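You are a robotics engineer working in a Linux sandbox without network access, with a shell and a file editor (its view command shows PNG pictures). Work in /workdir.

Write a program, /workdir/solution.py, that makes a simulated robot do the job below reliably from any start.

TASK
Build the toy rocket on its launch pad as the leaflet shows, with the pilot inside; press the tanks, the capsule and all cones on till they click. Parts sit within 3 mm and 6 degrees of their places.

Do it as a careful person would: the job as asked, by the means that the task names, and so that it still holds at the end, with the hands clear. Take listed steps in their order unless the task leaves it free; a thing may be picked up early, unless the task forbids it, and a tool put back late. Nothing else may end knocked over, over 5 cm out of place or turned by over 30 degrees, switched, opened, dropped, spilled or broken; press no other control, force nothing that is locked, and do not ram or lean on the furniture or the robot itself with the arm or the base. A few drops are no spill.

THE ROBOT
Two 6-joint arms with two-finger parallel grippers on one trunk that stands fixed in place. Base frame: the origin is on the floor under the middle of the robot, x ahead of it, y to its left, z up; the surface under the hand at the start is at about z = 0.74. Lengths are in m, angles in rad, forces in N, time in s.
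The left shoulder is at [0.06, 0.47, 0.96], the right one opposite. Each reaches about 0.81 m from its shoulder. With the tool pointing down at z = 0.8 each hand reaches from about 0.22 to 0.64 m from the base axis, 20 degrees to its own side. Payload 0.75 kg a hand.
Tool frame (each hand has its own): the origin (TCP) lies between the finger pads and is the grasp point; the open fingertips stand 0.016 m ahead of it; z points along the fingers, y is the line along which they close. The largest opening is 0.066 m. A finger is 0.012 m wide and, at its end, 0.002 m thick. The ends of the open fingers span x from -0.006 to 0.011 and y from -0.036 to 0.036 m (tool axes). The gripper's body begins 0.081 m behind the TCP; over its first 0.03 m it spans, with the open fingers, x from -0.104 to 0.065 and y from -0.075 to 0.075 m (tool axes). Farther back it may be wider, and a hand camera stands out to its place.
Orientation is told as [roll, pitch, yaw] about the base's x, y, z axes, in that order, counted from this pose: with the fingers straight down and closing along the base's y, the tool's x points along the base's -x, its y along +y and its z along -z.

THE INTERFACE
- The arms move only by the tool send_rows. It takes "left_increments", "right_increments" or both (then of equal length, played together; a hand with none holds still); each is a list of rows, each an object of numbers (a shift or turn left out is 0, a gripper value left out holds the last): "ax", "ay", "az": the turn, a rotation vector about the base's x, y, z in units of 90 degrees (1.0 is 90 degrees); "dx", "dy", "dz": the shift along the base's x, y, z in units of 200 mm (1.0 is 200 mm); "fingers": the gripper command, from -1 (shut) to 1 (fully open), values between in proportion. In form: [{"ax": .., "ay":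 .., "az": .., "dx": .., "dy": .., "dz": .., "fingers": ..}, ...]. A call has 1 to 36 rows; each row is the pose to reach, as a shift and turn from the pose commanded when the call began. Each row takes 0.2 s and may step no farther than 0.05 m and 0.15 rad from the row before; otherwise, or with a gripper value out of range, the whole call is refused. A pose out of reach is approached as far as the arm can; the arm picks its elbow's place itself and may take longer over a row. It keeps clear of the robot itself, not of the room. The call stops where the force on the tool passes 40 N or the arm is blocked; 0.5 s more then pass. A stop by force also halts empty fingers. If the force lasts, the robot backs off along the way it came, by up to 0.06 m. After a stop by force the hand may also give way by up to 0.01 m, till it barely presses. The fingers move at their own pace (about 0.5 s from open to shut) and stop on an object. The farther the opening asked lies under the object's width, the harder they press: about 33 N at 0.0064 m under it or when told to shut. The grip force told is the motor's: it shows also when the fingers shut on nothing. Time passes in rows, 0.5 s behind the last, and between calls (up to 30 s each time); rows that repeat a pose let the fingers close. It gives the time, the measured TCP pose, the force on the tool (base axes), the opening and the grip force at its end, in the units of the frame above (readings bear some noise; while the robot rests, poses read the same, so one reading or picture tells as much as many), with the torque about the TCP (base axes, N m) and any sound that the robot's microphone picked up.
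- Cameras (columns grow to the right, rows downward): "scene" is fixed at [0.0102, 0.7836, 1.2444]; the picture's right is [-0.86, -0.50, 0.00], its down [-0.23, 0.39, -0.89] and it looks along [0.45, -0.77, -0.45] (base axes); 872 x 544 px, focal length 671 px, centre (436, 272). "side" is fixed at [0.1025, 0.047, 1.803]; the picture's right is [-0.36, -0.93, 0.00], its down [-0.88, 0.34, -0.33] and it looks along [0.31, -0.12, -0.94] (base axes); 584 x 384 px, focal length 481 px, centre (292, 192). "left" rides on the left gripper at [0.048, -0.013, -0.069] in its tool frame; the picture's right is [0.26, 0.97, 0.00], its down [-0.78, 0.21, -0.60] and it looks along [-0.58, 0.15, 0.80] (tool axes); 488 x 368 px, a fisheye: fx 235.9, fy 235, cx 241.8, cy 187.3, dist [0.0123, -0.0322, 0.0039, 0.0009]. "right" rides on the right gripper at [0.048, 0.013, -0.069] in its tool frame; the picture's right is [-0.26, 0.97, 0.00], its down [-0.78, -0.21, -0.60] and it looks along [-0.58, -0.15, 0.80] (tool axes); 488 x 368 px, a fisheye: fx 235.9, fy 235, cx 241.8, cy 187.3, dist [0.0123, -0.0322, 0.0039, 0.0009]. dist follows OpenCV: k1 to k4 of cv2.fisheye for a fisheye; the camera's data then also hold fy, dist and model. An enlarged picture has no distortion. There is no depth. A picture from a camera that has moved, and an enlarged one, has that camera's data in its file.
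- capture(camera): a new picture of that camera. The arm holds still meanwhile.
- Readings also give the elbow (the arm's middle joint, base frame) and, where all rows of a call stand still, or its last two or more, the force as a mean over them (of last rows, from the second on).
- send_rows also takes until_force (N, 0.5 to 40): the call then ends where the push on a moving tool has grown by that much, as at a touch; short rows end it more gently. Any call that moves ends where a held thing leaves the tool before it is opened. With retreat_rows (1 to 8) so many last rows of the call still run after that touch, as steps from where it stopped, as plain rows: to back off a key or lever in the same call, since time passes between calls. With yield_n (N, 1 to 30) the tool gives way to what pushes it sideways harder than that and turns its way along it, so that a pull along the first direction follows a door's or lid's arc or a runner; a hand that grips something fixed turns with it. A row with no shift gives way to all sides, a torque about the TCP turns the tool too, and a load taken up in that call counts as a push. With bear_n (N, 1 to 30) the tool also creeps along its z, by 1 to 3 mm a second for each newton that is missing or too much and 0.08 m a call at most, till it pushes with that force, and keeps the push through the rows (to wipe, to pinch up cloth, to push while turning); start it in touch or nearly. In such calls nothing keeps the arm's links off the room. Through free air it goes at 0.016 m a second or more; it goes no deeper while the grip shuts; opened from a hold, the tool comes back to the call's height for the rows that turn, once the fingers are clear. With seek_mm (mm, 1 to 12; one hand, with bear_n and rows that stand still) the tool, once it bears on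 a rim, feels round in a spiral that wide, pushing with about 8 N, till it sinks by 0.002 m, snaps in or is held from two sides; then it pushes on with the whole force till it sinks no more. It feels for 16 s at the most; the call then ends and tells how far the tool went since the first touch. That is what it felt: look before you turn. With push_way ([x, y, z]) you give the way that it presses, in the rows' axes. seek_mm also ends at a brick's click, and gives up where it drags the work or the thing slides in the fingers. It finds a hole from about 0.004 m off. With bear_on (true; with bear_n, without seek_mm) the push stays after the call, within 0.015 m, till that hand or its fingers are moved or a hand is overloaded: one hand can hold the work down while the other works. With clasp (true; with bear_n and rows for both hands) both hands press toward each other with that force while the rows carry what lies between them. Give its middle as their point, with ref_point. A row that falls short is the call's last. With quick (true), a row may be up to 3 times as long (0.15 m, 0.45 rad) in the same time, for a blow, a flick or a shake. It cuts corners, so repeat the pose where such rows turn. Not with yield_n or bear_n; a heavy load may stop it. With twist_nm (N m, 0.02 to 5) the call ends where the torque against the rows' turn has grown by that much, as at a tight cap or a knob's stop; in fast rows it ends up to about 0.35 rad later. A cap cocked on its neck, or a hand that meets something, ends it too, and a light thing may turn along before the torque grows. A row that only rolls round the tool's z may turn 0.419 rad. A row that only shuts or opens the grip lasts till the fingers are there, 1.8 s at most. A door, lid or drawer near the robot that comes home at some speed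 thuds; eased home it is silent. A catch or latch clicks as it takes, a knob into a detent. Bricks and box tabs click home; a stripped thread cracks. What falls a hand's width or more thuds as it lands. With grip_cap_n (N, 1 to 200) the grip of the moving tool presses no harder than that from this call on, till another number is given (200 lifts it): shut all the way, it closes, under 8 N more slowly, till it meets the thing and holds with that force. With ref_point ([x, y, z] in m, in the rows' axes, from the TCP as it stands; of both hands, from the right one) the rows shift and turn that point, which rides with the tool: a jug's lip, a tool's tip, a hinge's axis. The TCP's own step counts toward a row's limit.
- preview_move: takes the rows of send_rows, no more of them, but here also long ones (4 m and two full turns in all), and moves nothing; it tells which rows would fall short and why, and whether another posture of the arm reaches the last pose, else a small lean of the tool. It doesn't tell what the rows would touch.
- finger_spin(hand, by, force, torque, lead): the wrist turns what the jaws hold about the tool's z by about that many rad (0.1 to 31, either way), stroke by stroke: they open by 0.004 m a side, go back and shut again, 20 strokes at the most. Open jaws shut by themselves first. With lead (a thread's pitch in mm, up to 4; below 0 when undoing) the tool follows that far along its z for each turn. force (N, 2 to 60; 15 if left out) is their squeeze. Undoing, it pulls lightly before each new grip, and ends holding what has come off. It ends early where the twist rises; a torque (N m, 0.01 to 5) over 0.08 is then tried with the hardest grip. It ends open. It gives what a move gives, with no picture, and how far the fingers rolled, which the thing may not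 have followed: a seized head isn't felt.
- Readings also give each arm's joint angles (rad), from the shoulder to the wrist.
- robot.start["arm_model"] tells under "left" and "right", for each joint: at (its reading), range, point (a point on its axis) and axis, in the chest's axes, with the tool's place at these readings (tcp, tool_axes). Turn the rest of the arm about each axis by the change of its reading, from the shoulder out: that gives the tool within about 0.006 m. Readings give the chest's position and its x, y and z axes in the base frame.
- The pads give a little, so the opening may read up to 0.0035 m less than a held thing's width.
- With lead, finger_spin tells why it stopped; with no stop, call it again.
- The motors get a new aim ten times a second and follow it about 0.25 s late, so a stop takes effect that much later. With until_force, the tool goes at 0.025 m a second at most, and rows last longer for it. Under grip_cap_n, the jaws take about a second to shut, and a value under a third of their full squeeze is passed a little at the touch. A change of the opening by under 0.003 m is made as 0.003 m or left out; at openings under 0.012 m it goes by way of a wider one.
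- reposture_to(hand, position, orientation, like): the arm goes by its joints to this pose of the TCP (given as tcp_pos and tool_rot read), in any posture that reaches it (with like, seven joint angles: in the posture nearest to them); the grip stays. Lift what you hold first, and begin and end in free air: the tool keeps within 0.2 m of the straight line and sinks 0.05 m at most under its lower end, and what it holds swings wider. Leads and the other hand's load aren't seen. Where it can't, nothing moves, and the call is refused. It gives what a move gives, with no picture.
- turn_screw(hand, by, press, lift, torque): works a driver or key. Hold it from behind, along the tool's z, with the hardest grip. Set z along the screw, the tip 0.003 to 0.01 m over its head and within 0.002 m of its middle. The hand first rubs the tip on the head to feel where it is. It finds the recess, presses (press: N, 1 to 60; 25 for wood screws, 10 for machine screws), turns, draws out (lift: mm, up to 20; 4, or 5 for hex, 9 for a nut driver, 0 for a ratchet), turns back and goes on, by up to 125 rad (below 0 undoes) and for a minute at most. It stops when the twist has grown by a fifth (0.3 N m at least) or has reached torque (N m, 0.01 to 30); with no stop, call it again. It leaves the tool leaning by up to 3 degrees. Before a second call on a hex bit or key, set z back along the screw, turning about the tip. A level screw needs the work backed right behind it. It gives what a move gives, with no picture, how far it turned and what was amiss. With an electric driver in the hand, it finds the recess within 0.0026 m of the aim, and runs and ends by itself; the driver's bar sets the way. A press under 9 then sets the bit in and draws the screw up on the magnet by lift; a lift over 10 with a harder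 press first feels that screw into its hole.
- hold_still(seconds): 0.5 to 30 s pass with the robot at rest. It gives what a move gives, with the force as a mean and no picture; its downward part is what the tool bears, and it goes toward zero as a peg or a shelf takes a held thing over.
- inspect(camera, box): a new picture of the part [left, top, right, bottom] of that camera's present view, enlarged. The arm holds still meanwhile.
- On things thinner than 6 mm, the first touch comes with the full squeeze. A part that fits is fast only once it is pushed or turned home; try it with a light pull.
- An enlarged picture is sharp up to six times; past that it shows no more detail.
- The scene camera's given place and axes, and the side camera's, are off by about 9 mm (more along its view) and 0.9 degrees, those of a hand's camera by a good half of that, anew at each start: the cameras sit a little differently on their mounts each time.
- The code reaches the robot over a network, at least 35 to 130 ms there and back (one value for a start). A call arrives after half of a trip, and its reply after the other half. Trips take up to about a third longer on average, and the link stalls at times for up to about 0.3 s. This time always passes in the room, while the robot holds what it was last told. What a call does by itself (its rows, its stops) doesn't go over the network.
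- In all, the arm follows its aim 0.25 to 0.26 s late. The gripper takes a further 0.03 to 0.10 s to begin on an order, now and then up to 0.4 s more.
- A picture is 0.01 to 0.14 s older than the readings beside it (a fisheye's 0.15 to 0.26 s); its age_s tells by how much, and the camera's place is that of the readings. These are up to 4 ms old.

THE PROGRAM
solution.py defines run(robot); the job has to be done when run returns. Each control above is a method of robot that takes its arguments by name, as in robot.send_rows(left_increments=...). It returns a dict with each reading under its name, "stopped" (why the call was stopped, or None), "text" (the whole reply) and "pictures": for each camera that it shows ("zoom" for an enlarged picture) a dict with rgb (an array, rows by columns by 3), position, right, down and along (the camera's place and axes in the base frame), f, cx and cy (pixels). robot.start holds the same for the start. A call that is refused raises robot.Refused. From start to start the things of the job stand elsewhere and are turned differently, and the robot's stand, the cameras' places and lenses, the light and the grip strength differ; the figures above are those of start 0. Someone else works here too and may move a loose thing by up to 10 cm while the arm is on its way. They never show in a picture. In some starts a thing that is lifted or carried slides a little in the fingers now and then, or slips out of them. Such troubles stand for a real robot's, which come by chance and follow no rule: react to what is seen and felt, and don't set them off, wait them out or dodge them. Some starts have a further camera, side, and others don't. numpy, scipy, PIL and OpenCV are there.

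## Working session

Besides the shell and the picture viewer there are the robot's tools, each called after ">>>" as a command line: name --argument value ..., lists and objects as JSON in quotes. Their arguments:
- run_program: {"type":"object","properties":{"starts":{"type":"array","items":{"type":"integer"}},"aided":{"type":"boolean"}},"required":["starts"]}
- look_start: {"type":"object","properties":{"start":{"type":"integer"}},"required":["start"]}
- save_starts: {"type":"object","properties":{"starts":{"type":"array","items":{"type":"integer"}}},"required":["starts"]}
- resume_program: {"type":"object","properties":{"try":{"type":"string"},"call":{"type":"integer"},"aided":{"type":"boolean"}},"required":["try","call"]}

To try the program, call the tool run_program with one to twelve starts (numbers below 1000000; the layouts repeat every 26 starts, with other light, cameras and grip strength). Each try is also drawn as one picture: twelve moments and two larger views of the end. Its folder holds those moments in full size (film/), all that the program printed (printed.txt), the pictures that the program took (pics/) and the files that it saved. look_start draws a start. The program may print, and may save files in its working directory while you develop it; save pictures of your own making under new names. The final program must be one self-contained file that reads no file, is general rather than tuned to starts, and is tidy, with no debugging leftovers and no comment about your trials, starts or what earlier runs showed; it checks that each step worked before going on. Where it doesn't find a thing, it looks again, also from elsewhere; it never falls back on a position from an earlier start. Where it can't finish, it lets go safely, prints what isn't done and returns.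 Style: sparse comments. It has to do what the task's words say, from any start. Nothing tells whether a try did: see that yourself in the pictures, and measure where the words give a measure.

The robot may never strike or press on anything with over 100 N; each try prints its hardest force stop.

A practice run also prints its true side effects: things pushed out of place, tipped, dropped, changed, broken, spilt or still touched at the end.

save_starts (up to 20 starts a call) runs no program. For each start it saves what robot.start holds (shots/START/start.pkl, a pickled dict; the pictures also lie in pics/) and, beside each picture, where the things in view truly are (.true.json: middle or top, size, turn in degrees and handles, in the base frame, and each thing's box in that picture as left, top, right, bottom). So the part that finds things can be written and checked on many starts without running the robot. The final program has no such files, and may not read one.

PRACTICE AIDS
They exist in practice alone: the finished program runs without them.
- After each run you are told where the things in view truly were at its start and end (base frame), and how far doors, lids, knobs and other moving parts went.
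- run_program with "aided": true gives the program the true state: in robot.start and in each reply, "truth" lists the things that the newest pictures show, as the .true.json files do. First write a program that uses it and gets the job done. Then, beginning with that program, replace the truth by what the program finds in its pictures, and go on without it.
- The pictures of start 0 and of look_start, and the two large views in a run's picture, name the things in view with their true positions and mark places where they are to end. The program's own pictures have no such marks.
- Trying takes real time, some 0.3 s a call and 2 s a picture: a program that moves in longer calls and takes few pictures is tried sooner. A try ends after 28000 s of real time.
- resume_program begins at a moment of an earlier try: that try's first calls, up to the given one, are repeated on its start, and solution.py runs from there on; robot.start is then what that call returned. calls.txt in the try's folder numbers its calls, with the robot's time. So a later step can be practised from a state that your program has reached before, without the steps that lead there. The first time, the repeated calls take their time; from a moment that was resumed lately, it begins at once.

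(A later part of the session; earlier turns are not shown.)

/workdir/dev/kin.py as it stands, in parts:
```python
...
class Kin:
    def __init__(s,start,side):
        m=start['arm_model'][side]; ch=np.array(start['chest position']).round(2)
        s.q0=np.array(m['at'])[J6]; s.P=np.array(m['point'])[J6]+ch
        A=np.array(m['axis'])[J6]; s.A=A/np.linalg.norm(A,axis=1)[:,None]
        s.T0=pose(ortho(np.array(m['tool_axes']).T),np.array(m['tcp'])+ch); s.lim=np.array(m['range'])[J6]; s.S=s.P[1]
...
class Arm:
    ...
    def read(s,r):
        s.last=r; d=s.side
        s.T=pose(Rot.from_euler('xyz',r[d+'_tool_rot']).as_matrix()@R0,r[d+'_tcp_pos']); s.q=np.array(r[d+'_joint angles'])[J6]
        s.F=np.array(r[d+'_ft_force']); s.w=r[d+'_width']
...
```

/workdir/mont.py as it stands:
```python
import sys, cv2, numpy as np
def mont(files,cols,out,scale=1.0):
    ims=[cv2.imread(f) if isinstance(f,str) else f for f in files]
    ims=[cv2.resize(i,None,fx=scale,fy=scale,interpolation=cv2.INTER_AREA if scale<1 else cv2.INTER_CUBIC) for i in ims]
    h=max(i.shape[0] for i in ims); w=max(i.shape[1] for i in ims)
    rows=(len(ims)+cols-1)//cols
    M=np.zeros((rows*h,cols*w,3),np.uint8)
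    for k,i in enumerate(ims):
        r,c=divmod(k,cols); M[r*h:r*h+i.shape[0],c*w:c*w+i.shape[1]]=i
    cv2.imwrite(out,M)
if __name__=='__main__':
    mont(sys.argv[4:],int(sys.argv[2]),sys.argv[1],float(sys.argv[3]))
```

View /workdir/v/a.png

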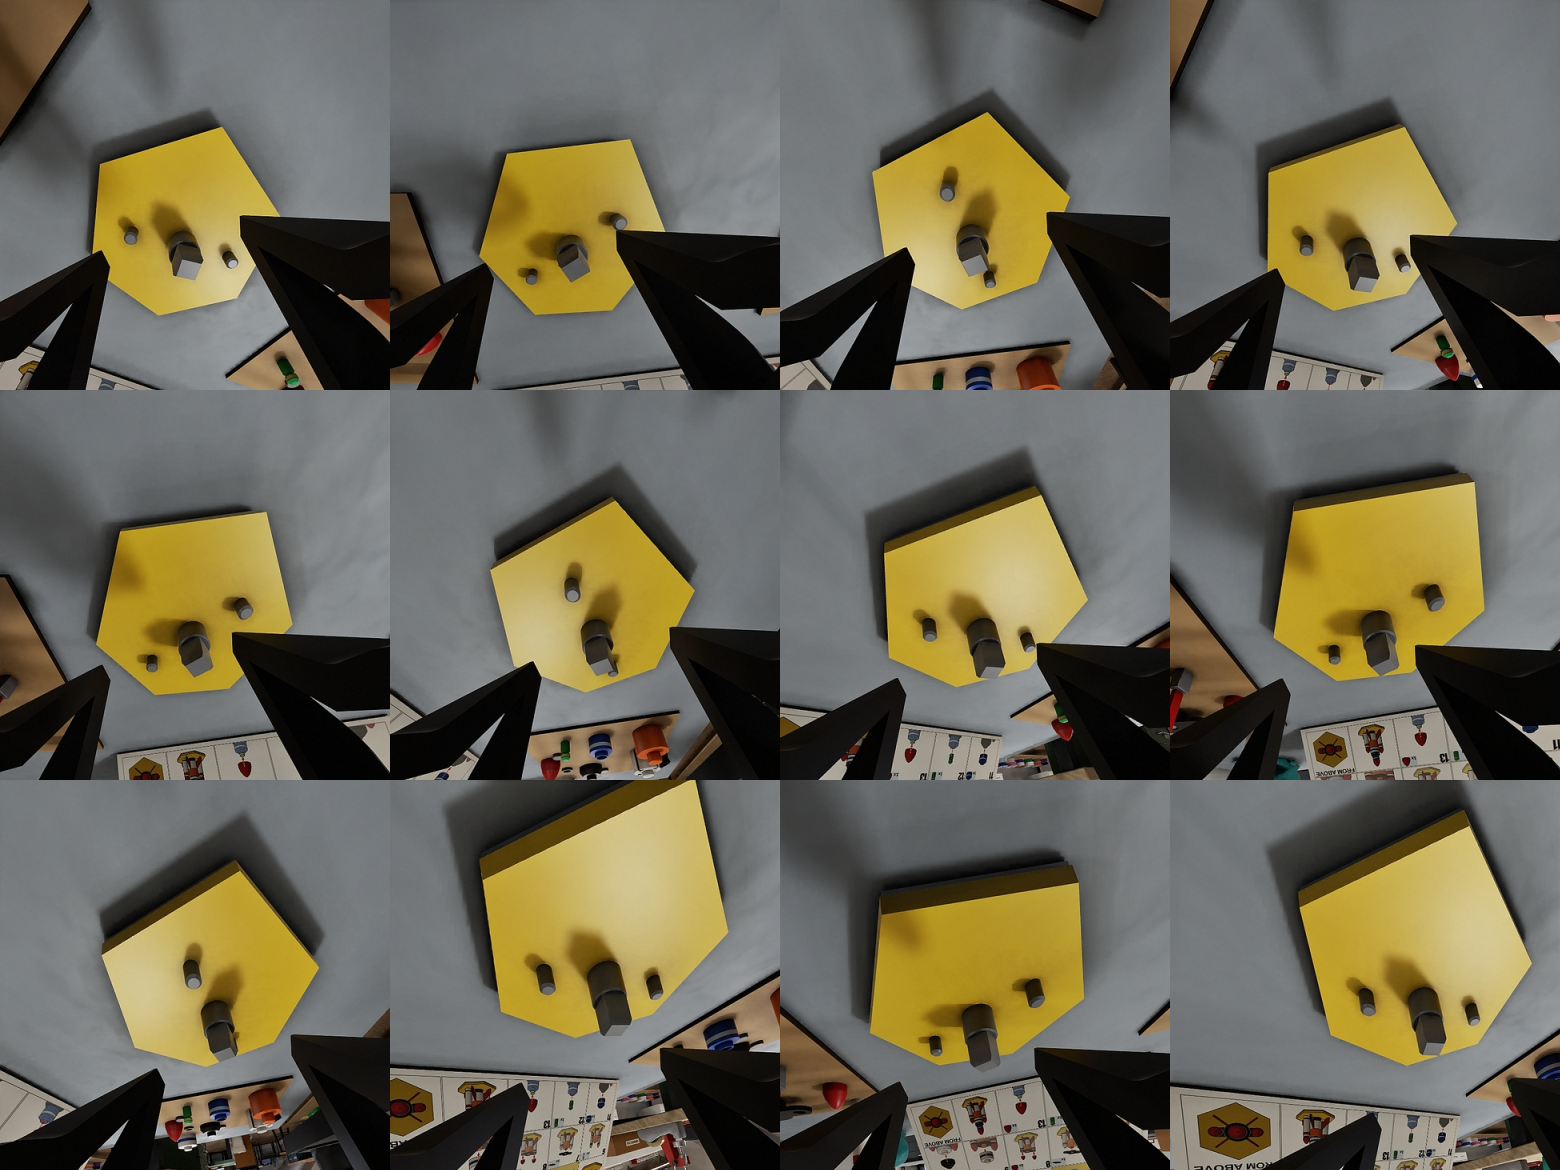

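```bash
cd /workdir; mkdir -p src; cat > src/a_geom.py <<'E'
import cv2
import numpy as np
from scipy.spatial import ConvexHull
from scipy.spatial.transform import Rotation

MM = 0.001
UP = np.array([0.0, 0.0, 1.0])
DEG = np.pi / 180


def rot(v):
    return cv2.Rodrigues(np.asarray(v, float).reshape(3, 1))[0]


def rvec(R):
    return Rotation.from_matrix(R).as_rotvec()


def pose(R=None, p=(0, 0, 0)):
    T = np.eye(4)
    if R is not None:
        T[:3, :3] = R
    T[:3, 3] = p
    return T


def upright(p, yaw=0.0):
    return pose(rot([0, 0, yaw]), p)


def inv(T):
    return pose(T[:3, :3].T, -T[:3, :3].T @ T[:3, 3])


def apply(T, P):
    return np.asarray(P, float) @ T[:3, :3].T + T[:3, 3]


def shifted(T, d):
    return pose(T[:3, :3], T[:3, 3] + d)


def nudged(T, x):
    """T moved by x[:3] and turned by x[3:] about its own origin, in the outer frame's axes."""
    return pose(rot(x[3:]) @ T[:3, :3], T[:3, 3] + x[:3])


def gap(A, B):
    """The nudge that takes B to A."""
    return np.r_[A[:3, 3] - B[:3, 3], rvec(A[:3, :3] @ B[:3, :3].T)]


def norm(v):
    return float(np.linalg.norm(v))


def unit(v):
    v = np.asarray(v, float)
    return v / (np.linalg.norm(v, axis=-1, keepdims=True) + 1e-12)


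def ortho(M):
    u, _, v = np.linalg.svd(M)
    return u @ v


def wrap(a, period=2 * np.pi):
    return (a + period / 2) % period - period / 2


def heading(v):
    return float(np.arctan2(v[1], v[0]))


def level(a):
    return np.array([np.cos(a), np.sin(a), 0.0])


def swing(a, b):
    """The least turn that takes direction a to direction b."""
    c = np.cross(a, b)
    return rot(unit(c) * np.arctan2(norm(c), np.dot(a, b)))


def lean(T):
    return float(np.arccos(np.clip(T[2, 2], -1, 1)))


def cross_matrix(v):
    return np.array([[0, -v[2], v[1]], [v[2], 0, -v[0]], [-v[1], v[0], 0]])

E
cat > src/b_shapes.py <<'E'

# ---------------------------------------------------------------- solids (given in mm)

NOTHING, YELLOW, ORANGE, RED, BLUE, GREEN, WHITE, GREY, BLACK, WOOD, FINGER = range(11)


def along_lines(A, B, step):
    """Evenly spaced points on the lines from A to B, with their directions."""
    if not len(A):
        return np.zeros((0, 3)), np.zeros((0, 3))
    n = np.maximum(1, np.round(np.linalg.norm(B - A, axis=1) / step)).astype(int)
    i = np.repeat(np.arange(len(A)), n)
    s = (np.arange(n.sum()) - np.repeat(np.cumsum(n) - n, n) + 0.5) / n[i]
    return A[i] + (B - A)[i] * s[:, None], unit(B - A)[i]


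class Lathe:
    """A turned solid. Each (r, z, colour) starts a band; the outline runs up the outside."""

    def __init__(self, outline, at=(0, 0)):
        self.at = np.array([at[0], at[1], 0]) * MM
        rz = np.array([p[:2] for p in outline], float) * MM
        self.a, self.b = rz[:-1], rz[1:]
        self.colour = np.array([p[2] for p in outline[:-1]])
        d = unit(self.b - self.a)
        self.normal = np.c_[d[:, 1], -d[:, 0]]
        sharp = ((d[:-1] * d[1:]).sum(1) < np.cos(24 * DEG)) | (self.colour[:-1] != self.colour[1:])
        rims = np.r_[True, sharp, True] & (rz[:, 0] > 0.3 * MM)
        self.rims = rz[rims]
        self.corners = np.array([[r * np.cos(a), r * np.sin(a), z] for r, z in rz
                                 for a in np.arange(12) * np.pi / 6]) + self.at

    def cast(self, eye, rays):
        o = eye - self.at
        (r0, z0), (r1, z1) = self.a.T, self.b.T
        dx, dy, dz = rays.T[:, :, None]
        flat = np.abs(z1 - z0) < 1e-7
        k = (r1 - r0) / np.where(flat, 1, z1 - z0)
        ro = r0 + k * (o[2] - z0)
        A = dx * dx + dy * dy - (k * dz) ** 2
        B = o[0] * dx + o[1] * dy - ro * k * dz
        C = o[0] ** 2 + o[1] ** 2 - ro ** 2
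        with np.errstate(all="ignore"):
            t = (-B - np.sign(z1 - z0) * np.sqrt(B * B - A * C)) / A
            z = o[2] + t * dz
            good = (z - z0) * (z - z1) <= 0
            t = np.where(flat, (z0 - o[2]) / dz, t)
            r = np.hypot(o[0] + t * dx, o[1] + t * dy)
            good = np.where(flat, (r - r0) * (r - r1) <= 0, good) & (t > 0)
        t = np.where(good, t, np.inf)
        return t.min(1), self.colour[t.argmin(1)]

    def edges(self, eye, step):
        o = eye - self.at
        P, D = [], []
        for r, z in self.rims:
            n = max(8, int(round(2 * np.pi * r / step)))
            a = (np.arange(n) + 0.5) * 2 * np.pi / n
            P.append(np.c_[r * np.cos(a), r * np.sin(a), np.full(n, z)])
            D.append(np.c_[-np.sin(a), np.cos(a), np.zeros(n)])
        nr, nz = self.normal.T
        with np.errstate(all="ignore"):
            c = (nr * self.a[:, 0] + nz * (self.a[:, 1] - o[2])) / (nr * np.hypot(o[0], o[1]))
        grazed = (nr > 0.05) & (np.abs(c) < 1)
        for side in (-1, 1):
            a = heading(o) + side * np.arccos(c[grazed])
            A, B = (np.c_[e[grazed, 0] * np.cos(a), e[grazed, 0] * np.sin(a), e[grazed, 1]]
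                    for e in (self.a, self.b))
            p, d = along_lines(A, B, step)
            P.append(p)
            D.append(d)
        return np.vstack(P) + self.at, np.vstack(D)


class Hull:
    """A convex solid."""

    def __init__(self, points, colour):
        self.corners = np.array(points, float) * MM
        self.colour = colour
        hull = ConvexHull(self.corners)
        eq = hull.equations
        self.planes = eq[np.unique(eq.round(6) + 0.0, axis=0, return_index=True)[1]]
        lines = sorted((tuple(sorted(np.delete(hull.simplices[i], k))), i, j)
                       for i, near in enumerate(hull.neighbors) for k, j in enumerate(near)
                       if i < j and eq[i, :3] @ eq[j, :3] < 0.9999)
        self.lines = np.array([l[0] for l in lines])
        self.faces = eq[[l[1:] for l in lines], :]

    def cast(self, eye, rays):
        rate = rays @ self.planes[:, :3].T
        with np.errstate(all="ignore"):
            t = -(self.planes[:, :3] @ eye + self.planes[:, 3]) / rate
        near = np.where(rate < 0, t, -np.inf).max(1)
        far = np.where(rate >= 0, t, np.inf).min(1)
        return np.where((near < far) & (far > 0), np.maximum(near, 1e-4), np.inf), np.full(len(rays), self.colour)

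    def edges(self, eye, step):
        front = self.faces[..., :3] @ eye + self.faces[..., 3] > 0
        sharp = (self.faces[:, 0, :3] * self.faces[:, 1, :3]).sum(1) < np.cos(24 * DEG)
        lines = self.lines[(front[:, 0] != front[:, 1]) | (front[:, 0] & sharp)]
        return along_lines(self.corners[lines[:, 0]], self.corners[lines[:, 1]], step)


class Plate:
    """Closed outlines (outer and holes) drawn out from z0 to z1."""

    def __init__(self, loops, z0, z1, colour):
        loops = [np.array(l, float) * MM for l in loops]
        self.a = np.vstack(loops)
        self.b = np.vstack([np.roll(l, -1, 0) for l in loops])
        self.before = np.vstack([np.roll(l, 1, 0) for l in loops])
        self.z = np.array([z0, z1]) * MM
        self.colour = colour
        self.corners = np.vstack([np.c_[self.a, np.full(len(self.a), z)] for z in self.z])

    def cast(self, eye, rays):
        e, w = self.b - self.a, self.a - eye[:2]
        dx, dy, dz = rays.T[:, :, None]
        with np.errstate(all="ignore"):
            det = dx * e[:, 1] - dy * e[:, 0]
            t = (w[:, 0] * e[:, 1] - w[:, 1] * e[:, 0]) / det
            s = (w[:, 0] * dy - w[:, 1] * dx) / det
            crossed = (s >= 0) & (s < 1)
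            z = eye[2] + t * dz
            wall = np.where(crossed & (t > 0) & (z >= self.z[0]) & (z <= self.z[1]), t, np.inf).min(1)
            cap = (self.z[int(eye[2] > self.z.mean())] - eye[2]) / dz
        inside = ((crossed & (t > cap)).sum(1) % 2 == 1) & (cap[:, 0] > 0)
        return np.minimum(wall, np.where(inside, cap[:, 0], np.inf)), np.full(len(rays), self.colour)

    def edges(self, eye, step):
        u, v, w = unit(self.a - self.before), unit(self.b - self.a), self.a - eye[:2]
        grazed = (u[:, 0] * w[:, 1] - u[:, 1] * w[:, 0]) * (v[:, 0] * w[:, 1] - v[:, 1] * w[:, 0]) < 0
        posts = self.a[grazed | ((u * v).sum(1) < np.cos(35 * DEG))]

        def at(P, z):
            return np.c_[P, np.full(len(P), z)]

        z0, z1 = self.z
        return along_lines(np.vstack([at(self.a, z0), at(self.a, z1), at(posts, z0)]),
                           np.vstack([at(self.b, z0), at(self.b, z1), at(posts, z1)]), step)


class Shape:
    def __init__(self, *solids):
        self.solids = solids
        self.balls = []
        for s in solids:
            middle = (s.corners.min(0) + s.corners.max(0)) / 2
            self.balls.append((middle, 1.05 * np.linalg.norm(s.corners - middle, axis=1).max()))
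        corners = np.vstack([s.corners for s in solids])
        self.corners = corners[ConvexHull(corners).vertices]
        self.middle = (corners.min(0) + corners.max(0)) / 2
        self.radius = np.linalg.norm(corners - self.middle, axis=1).max()

    def cast(self, eye, rays):
        """Distance and colour of the first hit along each unit ray."""
        depth, colour = np.full(len(rays), np.inf), np.zeros(len(rays), int)
        for solid, (middle, radius) in zip(self.solids, self.balls):
            to = middle - eye
            i = np.flatnonzero(to @ to - (rays @ to) ** 2 < radius ** 2)
            if len(i):
                t, c = solid.cast(eye, rays[i])
                nearer = t < depth[i]
                depth[i[nearer]], colour[i[nearer]] = t[nearer], c[nearer]
        return depth, colour

    def edges(self, eye, step):
        P, D = zip(*(s.edges(eye, step) for s in self.solids))
        return np.vstack(P), np.vstack(D)

E
cat > src/d_vision.py <<'E'

# ---------------------------------------------------------------- pictures and model fitting

def ramp(x, lo, hi):
    return np.clip((x - lo) / (hi - lo), 0, 1)


def colour_maps(rgb):
    """For each colour of the kit, how well each pixel agrees with it (0 to 1)."""
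    top, low = rgb.max(2), rgb.min(2)
    sat = (top - low) / (top + 10)
    hue = cv2.cvtColor(rgb, cv2.COLOR_RGB2HSV)[..., 0]

    def tint(middle, half, soft, least):
        return ramp(np.abs(wrap(hue - middle, 360)), half + soft, half) * ramp(sat, least - 0.15, least)

    pale = ramp(sat, 0.42, 0.25)
    black = np.maximum(ramp(top, 45, 25), ramp(top, 130, 60) * pale)
    return np.stack([np.ones_like(top), tint(50, 9, 6, 0.35), tint(18, 8, 6, 0.62), tint(0, 10, 7, 0.5),
                     tint(225, 20, 15, 0.42), tint(135, 30, 15, 0.42), pale * ramp(top, 35, 70),
                     pale * ramp(top, 235, 200), black, tint(30, 8, 7, 0.35) * ramp(sat, 0.85, 0.7), black], 2)


class View:
    """A picture with its lens. Poses handed to it are in the camera's frame."""

    def __init__(self, picture, gain=1.0):
        self.rgb = cv2.GaussianBlur(picture["rgb"].astype(np.float32), (0, 0), 0.7) * np.float32(gain)
        self.size = np.array(self.rgb.shape[1::-1])
        self.f = np.array([picture["f"], picture.get("fy", picture["f"])])
        self.centre = np.array([picture["cx"], picture["cy"]]) - 0.5
        self.dist = picture.get("dist")
        self.colours = colour_maps(self.rgb).astype(np.float32)
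        self.told = pose(ortho(np.array([picture[k] for k in ("right", "down", "along")]).T), picture["position"])

    def bend(self, t):
        return t * np.polyval(np.r_[self.dist[::-1], 1], t * t)

    def project(self, P):
        if self.dist is None:
            return P[:, :2] / np.maximum(P[:, 2:], 1e-4) * self.f + self.centre
        r = np.hypot(P[:, 0], P[:, 1]) + 1e-12
        return P[:, :2] * (self.bend(np.minimum(np.arctan2(r, P[:, 2]), 1.6)) / r)[:, None] * self.f + self.centre

    def rays(self, uv):
        xy = (np.asarray(uv, float) - self.centre) / self.f
        if self.dist is None:
            return unit(np.c_[xy, np.ones(len(xy))])
        r = np.linalg.norm(xy, axis=1) + 1e-12
        table = np.linspace(0, 1.6, 400)
        t = np.interp(r, self.bend(table), table)
        return np.c_[xy * (np.sin(t) / r)[:, None], np.cos(t)]

    def inside(self, uv, margin=0):
        good = ((uv >= margin) & (uv <= self.size - 1 - margin)).all(-1)
        if self.dist is not None:
            good &= np.linalg.norm(uv - self.centre, axis=-1) < 1.02 * self.f[0] - margin
        return good

    def sample(self, uv):
        uv = uv.astype(np.float32)
        return cv2.remap(self.rgb, uv[..., 0], uv[..., 1], cv2.INTER_LINEAR, borderMode=cv2.BORDER_REPLICATE)

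    def agrees(self, uv, colour):
        u, v = np.moveaxis(np.clip(np.round(uv), 0, self.size - 1).astype(int), -1, 0)
        return self.colours[v, u, colour]


def cast(bodies, rays):
    """Distance, colour and number of the first of the (shape, pose) bodies on each ray."""
    depth, colour, which = np.full(len(rays), np.inf), np.zeros(len(rays), int), np.full(len(rays), -1)
    for k, (shape, T) in enumerate(bodies):
        t, c = shape.cast(-T[:3, 3] @ T[:3, :3], rays @ T[:3, :3])
        nearer = t < depth
        depth[nearer], colour[nearer], which[nearer] = t[nearer], c[nearer], k
    return depth, colour, which


class Outline:
    """The edge points of a body that a view should show, with the colours on their two sides."""

    def __init__(self, view, shape, T, others=(), pixels=7.0):
        self.view = view
        middle = apply(T, shape.middle)
        near = view.project(np.array([middle, middle + norm(middle) * 0.01 * unit(np.cross(middle, [0, 1, 0.1]))]))
        self.scale = max(norm(near[1] - near[0]), 0.5) / (norm(middle) * 0.01)
        self.step = max(pixels / self.scale, shape.radius / 70)
        P, D = shape.edges(-T[:3, 3] @ T[:3, :3], self.step)
        X = apply(T, P)
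        uv = view.project(X)
        tangent = view.project(X + 1e-5 * D @ T[:3, :3].T) - uv
        i = np.flatnonzero(view.inside(uv, 4) & (X[:, 2] > 0.005)
                           & (np.linalg.norm(tangent, axis=1) > 0.25e-5 * self.scale))
        normal = unit(tangent[i])[:, ::-1] * [1, -1]
        rays = view.rays(np.vstack([uv[i] + s * normal for s in (-0.3, 0.3, -2.5, 2.5)]))
        depth, colour, which = (a.reshape(4, -1) for a in cast([(shape, T), *others], rays))
        behind = depth[:2] - np.linalg.norm(X[i], axis=1)
        slack = 0.25 * MM + 1.2 / self.scale
        seen = behind.min(0) > -slack
        self.rim = (which[0] == 0) != (which[1] == 0)
        seen &= ~((colour[2:] == FINGER).any(0) & (colour[2:] == BLACK).any(0))
        self.index = i[seen]
        self.points, self.uv, self.normal = P[self.index], uv[self.index], normal[seen]
        self.sides, self.rim = colour[2:, seen], self.rim[seen]
        self.strong = (self.sides[0] != self.sides[1])
        self.weight = np.where(self.strong, 1.0, 0.4)

    def scan(self, reach):
        """For each point and each whole offset along its normal: edge strength and likeness."""
        view = self.view
        s = np.arange(-reach - 3, reach + 4)
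        uv = self.uv[:, None] + s[None, :, None] * self.normal[:, None]
        across = 1.5 * (self.normal[:, ::-1] * [1, -1])[:, None]
        rgb = (view.sample(uv - across) + view.sample(uv) + view.sample(uv + across)) / 3
        slope = np.linalg.norm(rgb[:, 2:] - rgb[:, :-2], axis=2)
        contrast = (slope / (rgb[:, 1:-1].mean(2) + 40))[:, 2:-2]
        fits = view.agrees(uv[:, :-6], self.sides[0][:, None]) * view.agrees(uv[:, 6:], self.sides[1][:, None])
        likeness = contrast ** 2 / (contrast ** 2 + 0.12 ** 2) * (0.1 + 0.9 * fits) * view.inside(uv[:, 3:-3], 1)
        return slope[:, 1:-1], likeness

    def candidates(self, reach):
        """The sub-pixel offsets of the edges near each point, with their likeness."""
        slope, likeness = self.scan(reach)
        a, b, c = slope[:, :-2], slope[:, 1:-1], slope[:, 2:]
        peak = (b > a) & (b >= c)
        offset = np.arange(-reach, reach + 1) + np.where(peak, 0.5 * (a - c) / np.minimum(a - 2 * b + c, -1e-6), 0)
        return offset, likeness * peak * (b / (b.max(1, keepdims=True) + 1e-6)) ** 0.3

    def offsets(self, T):
        """How far the points have moved along their normals at pose T, and the rates of that."""
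        X = apply(T, self.points)
        uv = self.view.project(X)
        rate = np.stack([((self.view.project(X + 1e-6 * e) - uv) * self.normal).sum(1) for e in np.eye(3)], 1) * 1e6
        return ((uv - self.uv) * self.normal).sum(1), np.c_[rate, np.cross(X - T[:3, 3], rate)]


def blend(offset, likeness, moved, sigma):
    """The likely edge offset from each point and how much to trust it."""
    d = offset - moved[:, None]
    w = likeness * np.exp(-0.5 * (d / sigma) ** 2)
    total = w.sum(1)
    return (w * d).sum(1) / (total + 1e-9), total / (total + 0.15)


def spread(T, shift, tilt, spin, axis=None):
    """The stiffness of a belief in pose T: its uncertainty in place, across its axis and about it."""
    axis = T[:3, 2] if axis is None else axis
    K = np.zeros((6, 6))
    K[:3, :3] = np.eye(3) / shift ** 2
    K[3:, 3:] = np.eye(3) / tilt ** 2 + np.outer(axis, axis) * (spin ** -2 - tilt ** -2)
    return K


class Fit:
    """A body's pose refined against its edges in views (view, frame to camera, other bodies)."""

    def __init__(self, shape, T, views, belief, stiffness, reaches=(16, 8, 4, 3)):
        self.info = stiffness
        for reach in reaches:
            sets = []
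            for view, C, others in views:
                line = Outline(view, shape, C @ T, [(s, C @ P) for s, P in others], 7.0 if reach > 4 else 5.0)
                if len(line.points) >= 5:
                    sets.append((line, C, *line.candidates(reach)))
            for sigma in np.geomspace(reach * 0.5, max(0.7, reach * 0.15), 5):
                H, g = stiffness.copy(), stiffness @ gap(belief, T)
                for line, C, offset, likeness in sets:
                    moved, J = line.offsets(C @ T)
                    J = np.c_[J[:, :3] @ C[:3, :3], J[:, 3:] @ C[:3, :3]]
                    error, trust = blend(offset, likeness, moved, sigma)
                    w = trust * line.weight / (1.5 * sigma) ** 2
                    H += J.T @ (J * w[:, None])
                    g += J.T @ (w * error)
                T = nudged(T, np.linalg.solve(H, g))
                self.info = H
        self.T, self.lines = T, [s[0] for s in sets]
        self.count = sum(line.weight.sum() for line in self.lines)
        self.score = sum(line.weight @ blend(offset, likeness, line.offsets(C @ T)[0], 1.0)[1]
                         for line, C, offset, likeness in sets) / max(self.count, 10)


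def best_shifts(view, shape, T, others, reach, count=1):
    """The turns of the line of sight, within reach (rad), at which a body best fits the picture."""
    line = Outline(view, shape, T, others)
    if line.strong.sum() < 8:
        return []
    middle = apply(T, shape.middle)
    pixels = reach * norm(middle) * line.scale
    size = shape.radius * line.scale
    cell = max(1.0, min(size / 25, 6.0), pixels / 45)
    small = cv2.resize(view.rgb, None, fx=1 / cell, fy=1 / cell, interpolation=cv2.INTER_AREA)
    tints = np.dstack([cv2.resize(view.colours[..., k], small.shape[1::-1], interpolation=cv2.INTER_AREA)
                       for k in range(view.colours.shape[2])])
    n = int(np.ceil(pixels / cell))
    m = n + 5
    small = np.pad(small, ((m, m), (m, m), (0, 0)), "edge")
    tints = np.pad(tints, ((m, m), (m, m), (0, 0)), constant_values=0.5)
    total = np.zeros((2 * n + 1, 2 * n + 1), np.float32)
    chosen = np.flatnonzero(line.strong)
    for i in chosen[::len(chosen) // 150 + 1]:
        ends = np.round((line.uv[i] + 0.5) / cell - 0.5 + np.outer([-1.6, 1.6], line.normal[i])).astype(int) + m
        a, b = (np.s_[v - n:v + n + 1, u - n:u + n + 1] for u, v in ends)
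        contrast = np.linalg.norm(small[a] - small[b], axis=2) / ((small[a] + small[b]).mean(2) / 2 + 40)
        fits = tints[a][..., line.sides[0, i]] * tints[b][..., line.sides[1, i]]
        total += contrast / (contrast + 0.25) * (0.1 + 0.9 * fits)
    y, x = np.mgrid[-n:n + 1, -n:n + 1]
    total = cv2.GaussianBlur(total, (0, 0), 0.8) * (1 - 0.15 * (x * x + y * y) / n ** 2)
    found = []
    for _ in range(count):
        v, u = np.unravel_index(total.argmax(), total.shape)
        uv = view.project(middle[None]) + cell * np.array([u - n, v - n])
        found.append(swing(unit(middle), view.rays(uv)[0]))
        total[np.hypot(x + n - u, y + n - v) < max(3, 0.2 * size / cell)] = 0
    return found

E
cat > dev/vis.py <<'E'
import os,pickle,sys,time
for _f in ['a_geom','b_shapes','c_models','d_vision']:
    _p='/workdir/src/%s.py'%_f
    if os.path.exists(_p): exec(compile(open(_p).read(),_p,'exec'))
np.set_printoptions(precision=4,suppress=True,linewidth=200)
def draw(view,bodies,k=2,others=()):
    im=cv2.resize(np.clip(255*(view.rgb/255)**0.7,0,255).astype('u1')[...,::-1],None,fx=k,fy=k,interpolation=cv2.INTER_CUBIC).copy()
    for i,(s,T) in enumerate(bodies):
        l=Outline(view,s,T,[b for j,b in enumerate(bodies) if j!=i]+list(others),pixels=5)
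        for p,st in zip(l.uv,l.strong):
            cv2.circle(im,tuple(np.round(((p+0.5)*k-0.5)*16).astype(int)),12,(0,255,0) if st else (255,0,255),-1,cv2.LINE_AA,4)
    return im
sys.path.insert(0,'/workdir')
from mont import mont
E
cat > dev/t_pad.py <<'E'
from vis import *
def hexa(R,z0,z1): return [(R*np.cos(a),R*np.sin(a),z) for a in np.pi/6+np.arange(6)*np.pi/3 for z in (z0,z1)]
def sq(h,z): return [(x*h,y*h,z) for x in (-1,1) for y in (-1,1)]
def padshape(p):
    return Shape(Hull(hexa(80,p['z0'],p['z1']),YELLOW),
      Lathe([(p['r'],p['z1'],GREY),(p['r'],p['zc']-1,GREY),(p['r']-1,p['zc'],GREY),(0,p['zc'],GREY)]),
      Hull(sq(p['h'],p['zc'])+sq(p['h'],53)+sq(p['h']-2,57),GREY),
      *[Lathe([(p['pr'],p['z1'],GREY),(p['pr'],p['pz']-1,GREY),(p['pr']-1,p['pz'],GREY),(0,p['pz'],GREY)],(s*p['px'],0)) for s in (-1,1)])
P=dict(z0=5,z1=15,r=12,zc=35,h=8,pr=5,pz=30,px=42)
if __name__=='__main__':
    log=pickle.load(open('/workdir/runs/006_start3/log.pkl','rb'))
    S=padshape(P); W=upright([0.394,-0.096,0.74],-73*DEG); ims=[]
    for l in log:
        t=time.time(); v=View(l['pic']); T0=inv(v.told)@W
        R=best_shifts(v,S,T0,[],10*DEG)[0]; T=pose(R)@T0
        f=Fit(S,T,[(v,np.eye(4),[])],T,spread(T,0.02,0.1,0.1),(24,16,8,4,3))
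        l['C']=W@inv(f.T); l['fit']=f.T; l['told']=v.told
        e=gap(l['C'],v.told); R=v.told[:3,:3]
        if l['tag']=='big': print((e[:3]*1000).round(1),(e[3:]/DEG).round(2),'tool',(l['T'][:3,:3].T@e[3:]/DEG).round(2),l['q'],round(f.score,2),round(time.time()-t,2))
        ims.append(draw(v,[(S,f.T)]))
    mont([ims[i][200:,100:900] for i in (0,14)],2,'/workdir/v/a.png')
    pickle.dump(log,open('/workdir/dev/pad3.pkl','wb'))
E
cd dev; python3 t_pad.py
```

```text
[ 7.9 -4.4  6.1] [ 1.24  3.34 -0.31] tool [-3.32  1.31  0.28] [ 0.834  0.583  1.485  0.002  1.084 -0.007] 0.68 0.16
[ 7.4 -4.5  6.1] [1.43 3.41 0.  ] tool [-3.49  1.21 -0.04] [ 0.836  0.382  1.581  0.002  1.19  -0.005] 0.72 0.14
[ 7.5 -5.9  7.5] [ 0.74  3.23 -0.22] tool [-0.56  3.27  0.15] [ 0.873  0.607  1.433 -0.012  1.117  0.934] 0.7 0.1
[ 7.4 -5.9  7.7] [0.64 3.39 0.09] tool [-0.45  3.41 -0.18] [ 0.941  0.463  1.461 -0.012  1.243  1.   ] 0.68 0.12
[ 6.  -2.5  3.4] [ 1.35  3.42 -0.24] tool [-3.15 -1.91  0.19] [ 0.808  0.609  1.433  0.009  1.121 -0.937] 0.7 0.09
[ 6.3 -2.4  2.7] [1.71 3.7  0.2 ] tool [-3.37 -2.29 -0.28] [ 0.74   0.464  1.449  0.01   1.255 -1.002] 0.76 0.13
[ 6.8 -5.1  5.6] [ 0.42  2.57 -0.76] tool [-1.94  1.39  1.28] [ 0.834  0.431  1.796  0.007  0.667 -0.014] 0.73 0.11
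[ 6.1 -4.3  5.3] [ 0.66  2.75 -0.38] tool [-2.32  1.33  1.  ] [ 0.836  0.202  1.881  0.007  0.805 -0.014] 0.76 0.1
[ 6.9 -7.   5.7] [-0.55  3.02 -1.05] tool [0.94 3.   0.77] [ 0.981  0.515  1.63  -0.3    0.901  1.208] 0.71 0.11
[ 6.2 -6.2  5.6] [-0.67  3.21 -0.43] tool [0.91 3.18 0.1 ] [ 1.065  0.374  1.627 -0.283  1.072  1.246] 0.73 0.1
[ 6.  -2.7  4.3] [ 2.06  2.55 -0.16] tool [-2.05 -2.48  0.67] [ 0.691  0.515  1.628  0.305  0.904 -1.232] 0.75 0.09
[ 5.9 -2.2  4. ] [2.46 2.61 0.23] tool [-2.17 -2.86  0.22] [ 0.613  0.38   1.63   0.286  1.075 -1.257] 0.75 0.11
[ 6.9 -6.8  4.2] [-0.15  1.88 -1.4 ] tool [-0.43  1.37  1.86] [ 0.838  0.307  2.066  0.     0.244 -0.007] 0.77 0.09
[ 5.5 -6.3  3.4] [ 0.21  1.99 -0.9 ] tool [-0.97  1.16  1.58] [ 0.84   0.051  2.149  0.005  0.426 -0.014] 0.77 0.09
[ 7.1 -9.2  4. ] [-1.54  2.29 -2.08] tool [2.47 2.24 0.92] [ 1.107  0.482  1.77  -0.703  0.813  1.632] 0.73 0.11
[ 6.  -8.   3.9] [-1.59  2.77 -1.67] tool [2.31 2.72 0.47] [ 1.197  0.34   1.765 -0.62   0.995  1.585] 0.74 0.1
[ 7.4 -2.5  5.7] [ 2.84  1.54 -0.28] tool [-0.79 -3.06  0.69] [ 0.576  0.482  1.77   0.696  0.819 -1.63 ] 0.78 0.1
[ 6.7 -2.2  5.5] [3.17 1.46 0.1 ] tool [-0.87 -3.38  0.23] [ 0.482  0.342  1.763  0.614  1.    -1.588] 0.77 0.11
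[12.9 -4.   6.1] [ 1.74 -1.43 -2.47] tool [ 1.67 -2.28  1.79] [ 0.829  0.272  2.285  3.067  0.206 -3.068] 0.75 0.1
[7.3 0.8 4.7] [ 1.85 -1.15 -1.6 ] tool [ 0.86 -2.15  1.4 ] [ 0.838 -0.023  2.381  2.981 -0.003 -2.981] 0.74 0.1
[ 4.  -3.4  1.9] [ 0.37  2.83 -0.71] tool [0.31 2.86 0.6 ] [ 1.225  0.51   1.864  2.049 -0.883 -1.087] 0.75 0.1
[ 4.  -1.8  1.7] [ 0.28  3.06 -0.36] tool [0.13 3.08 0.24] [ 1.326  0.356  1.861  2.19  -1.04  -1.208] 0.75 0.12
[ 6.8 -7.8  2.8] [-0.36  1.83 -3.07] tool [1.36 1.46 2.99] [ 0.881  0.199  2.232  0.157 -0.075 -0.141] 0.78 0.1
[ 4.7 -6.6  1.6] [-1.04  0.82 -1.94] tool [1.4  1.33 1.34] [ 0.852  0.126  2.244 -0.108 -0.005  0.099] 0.76 0.11
```

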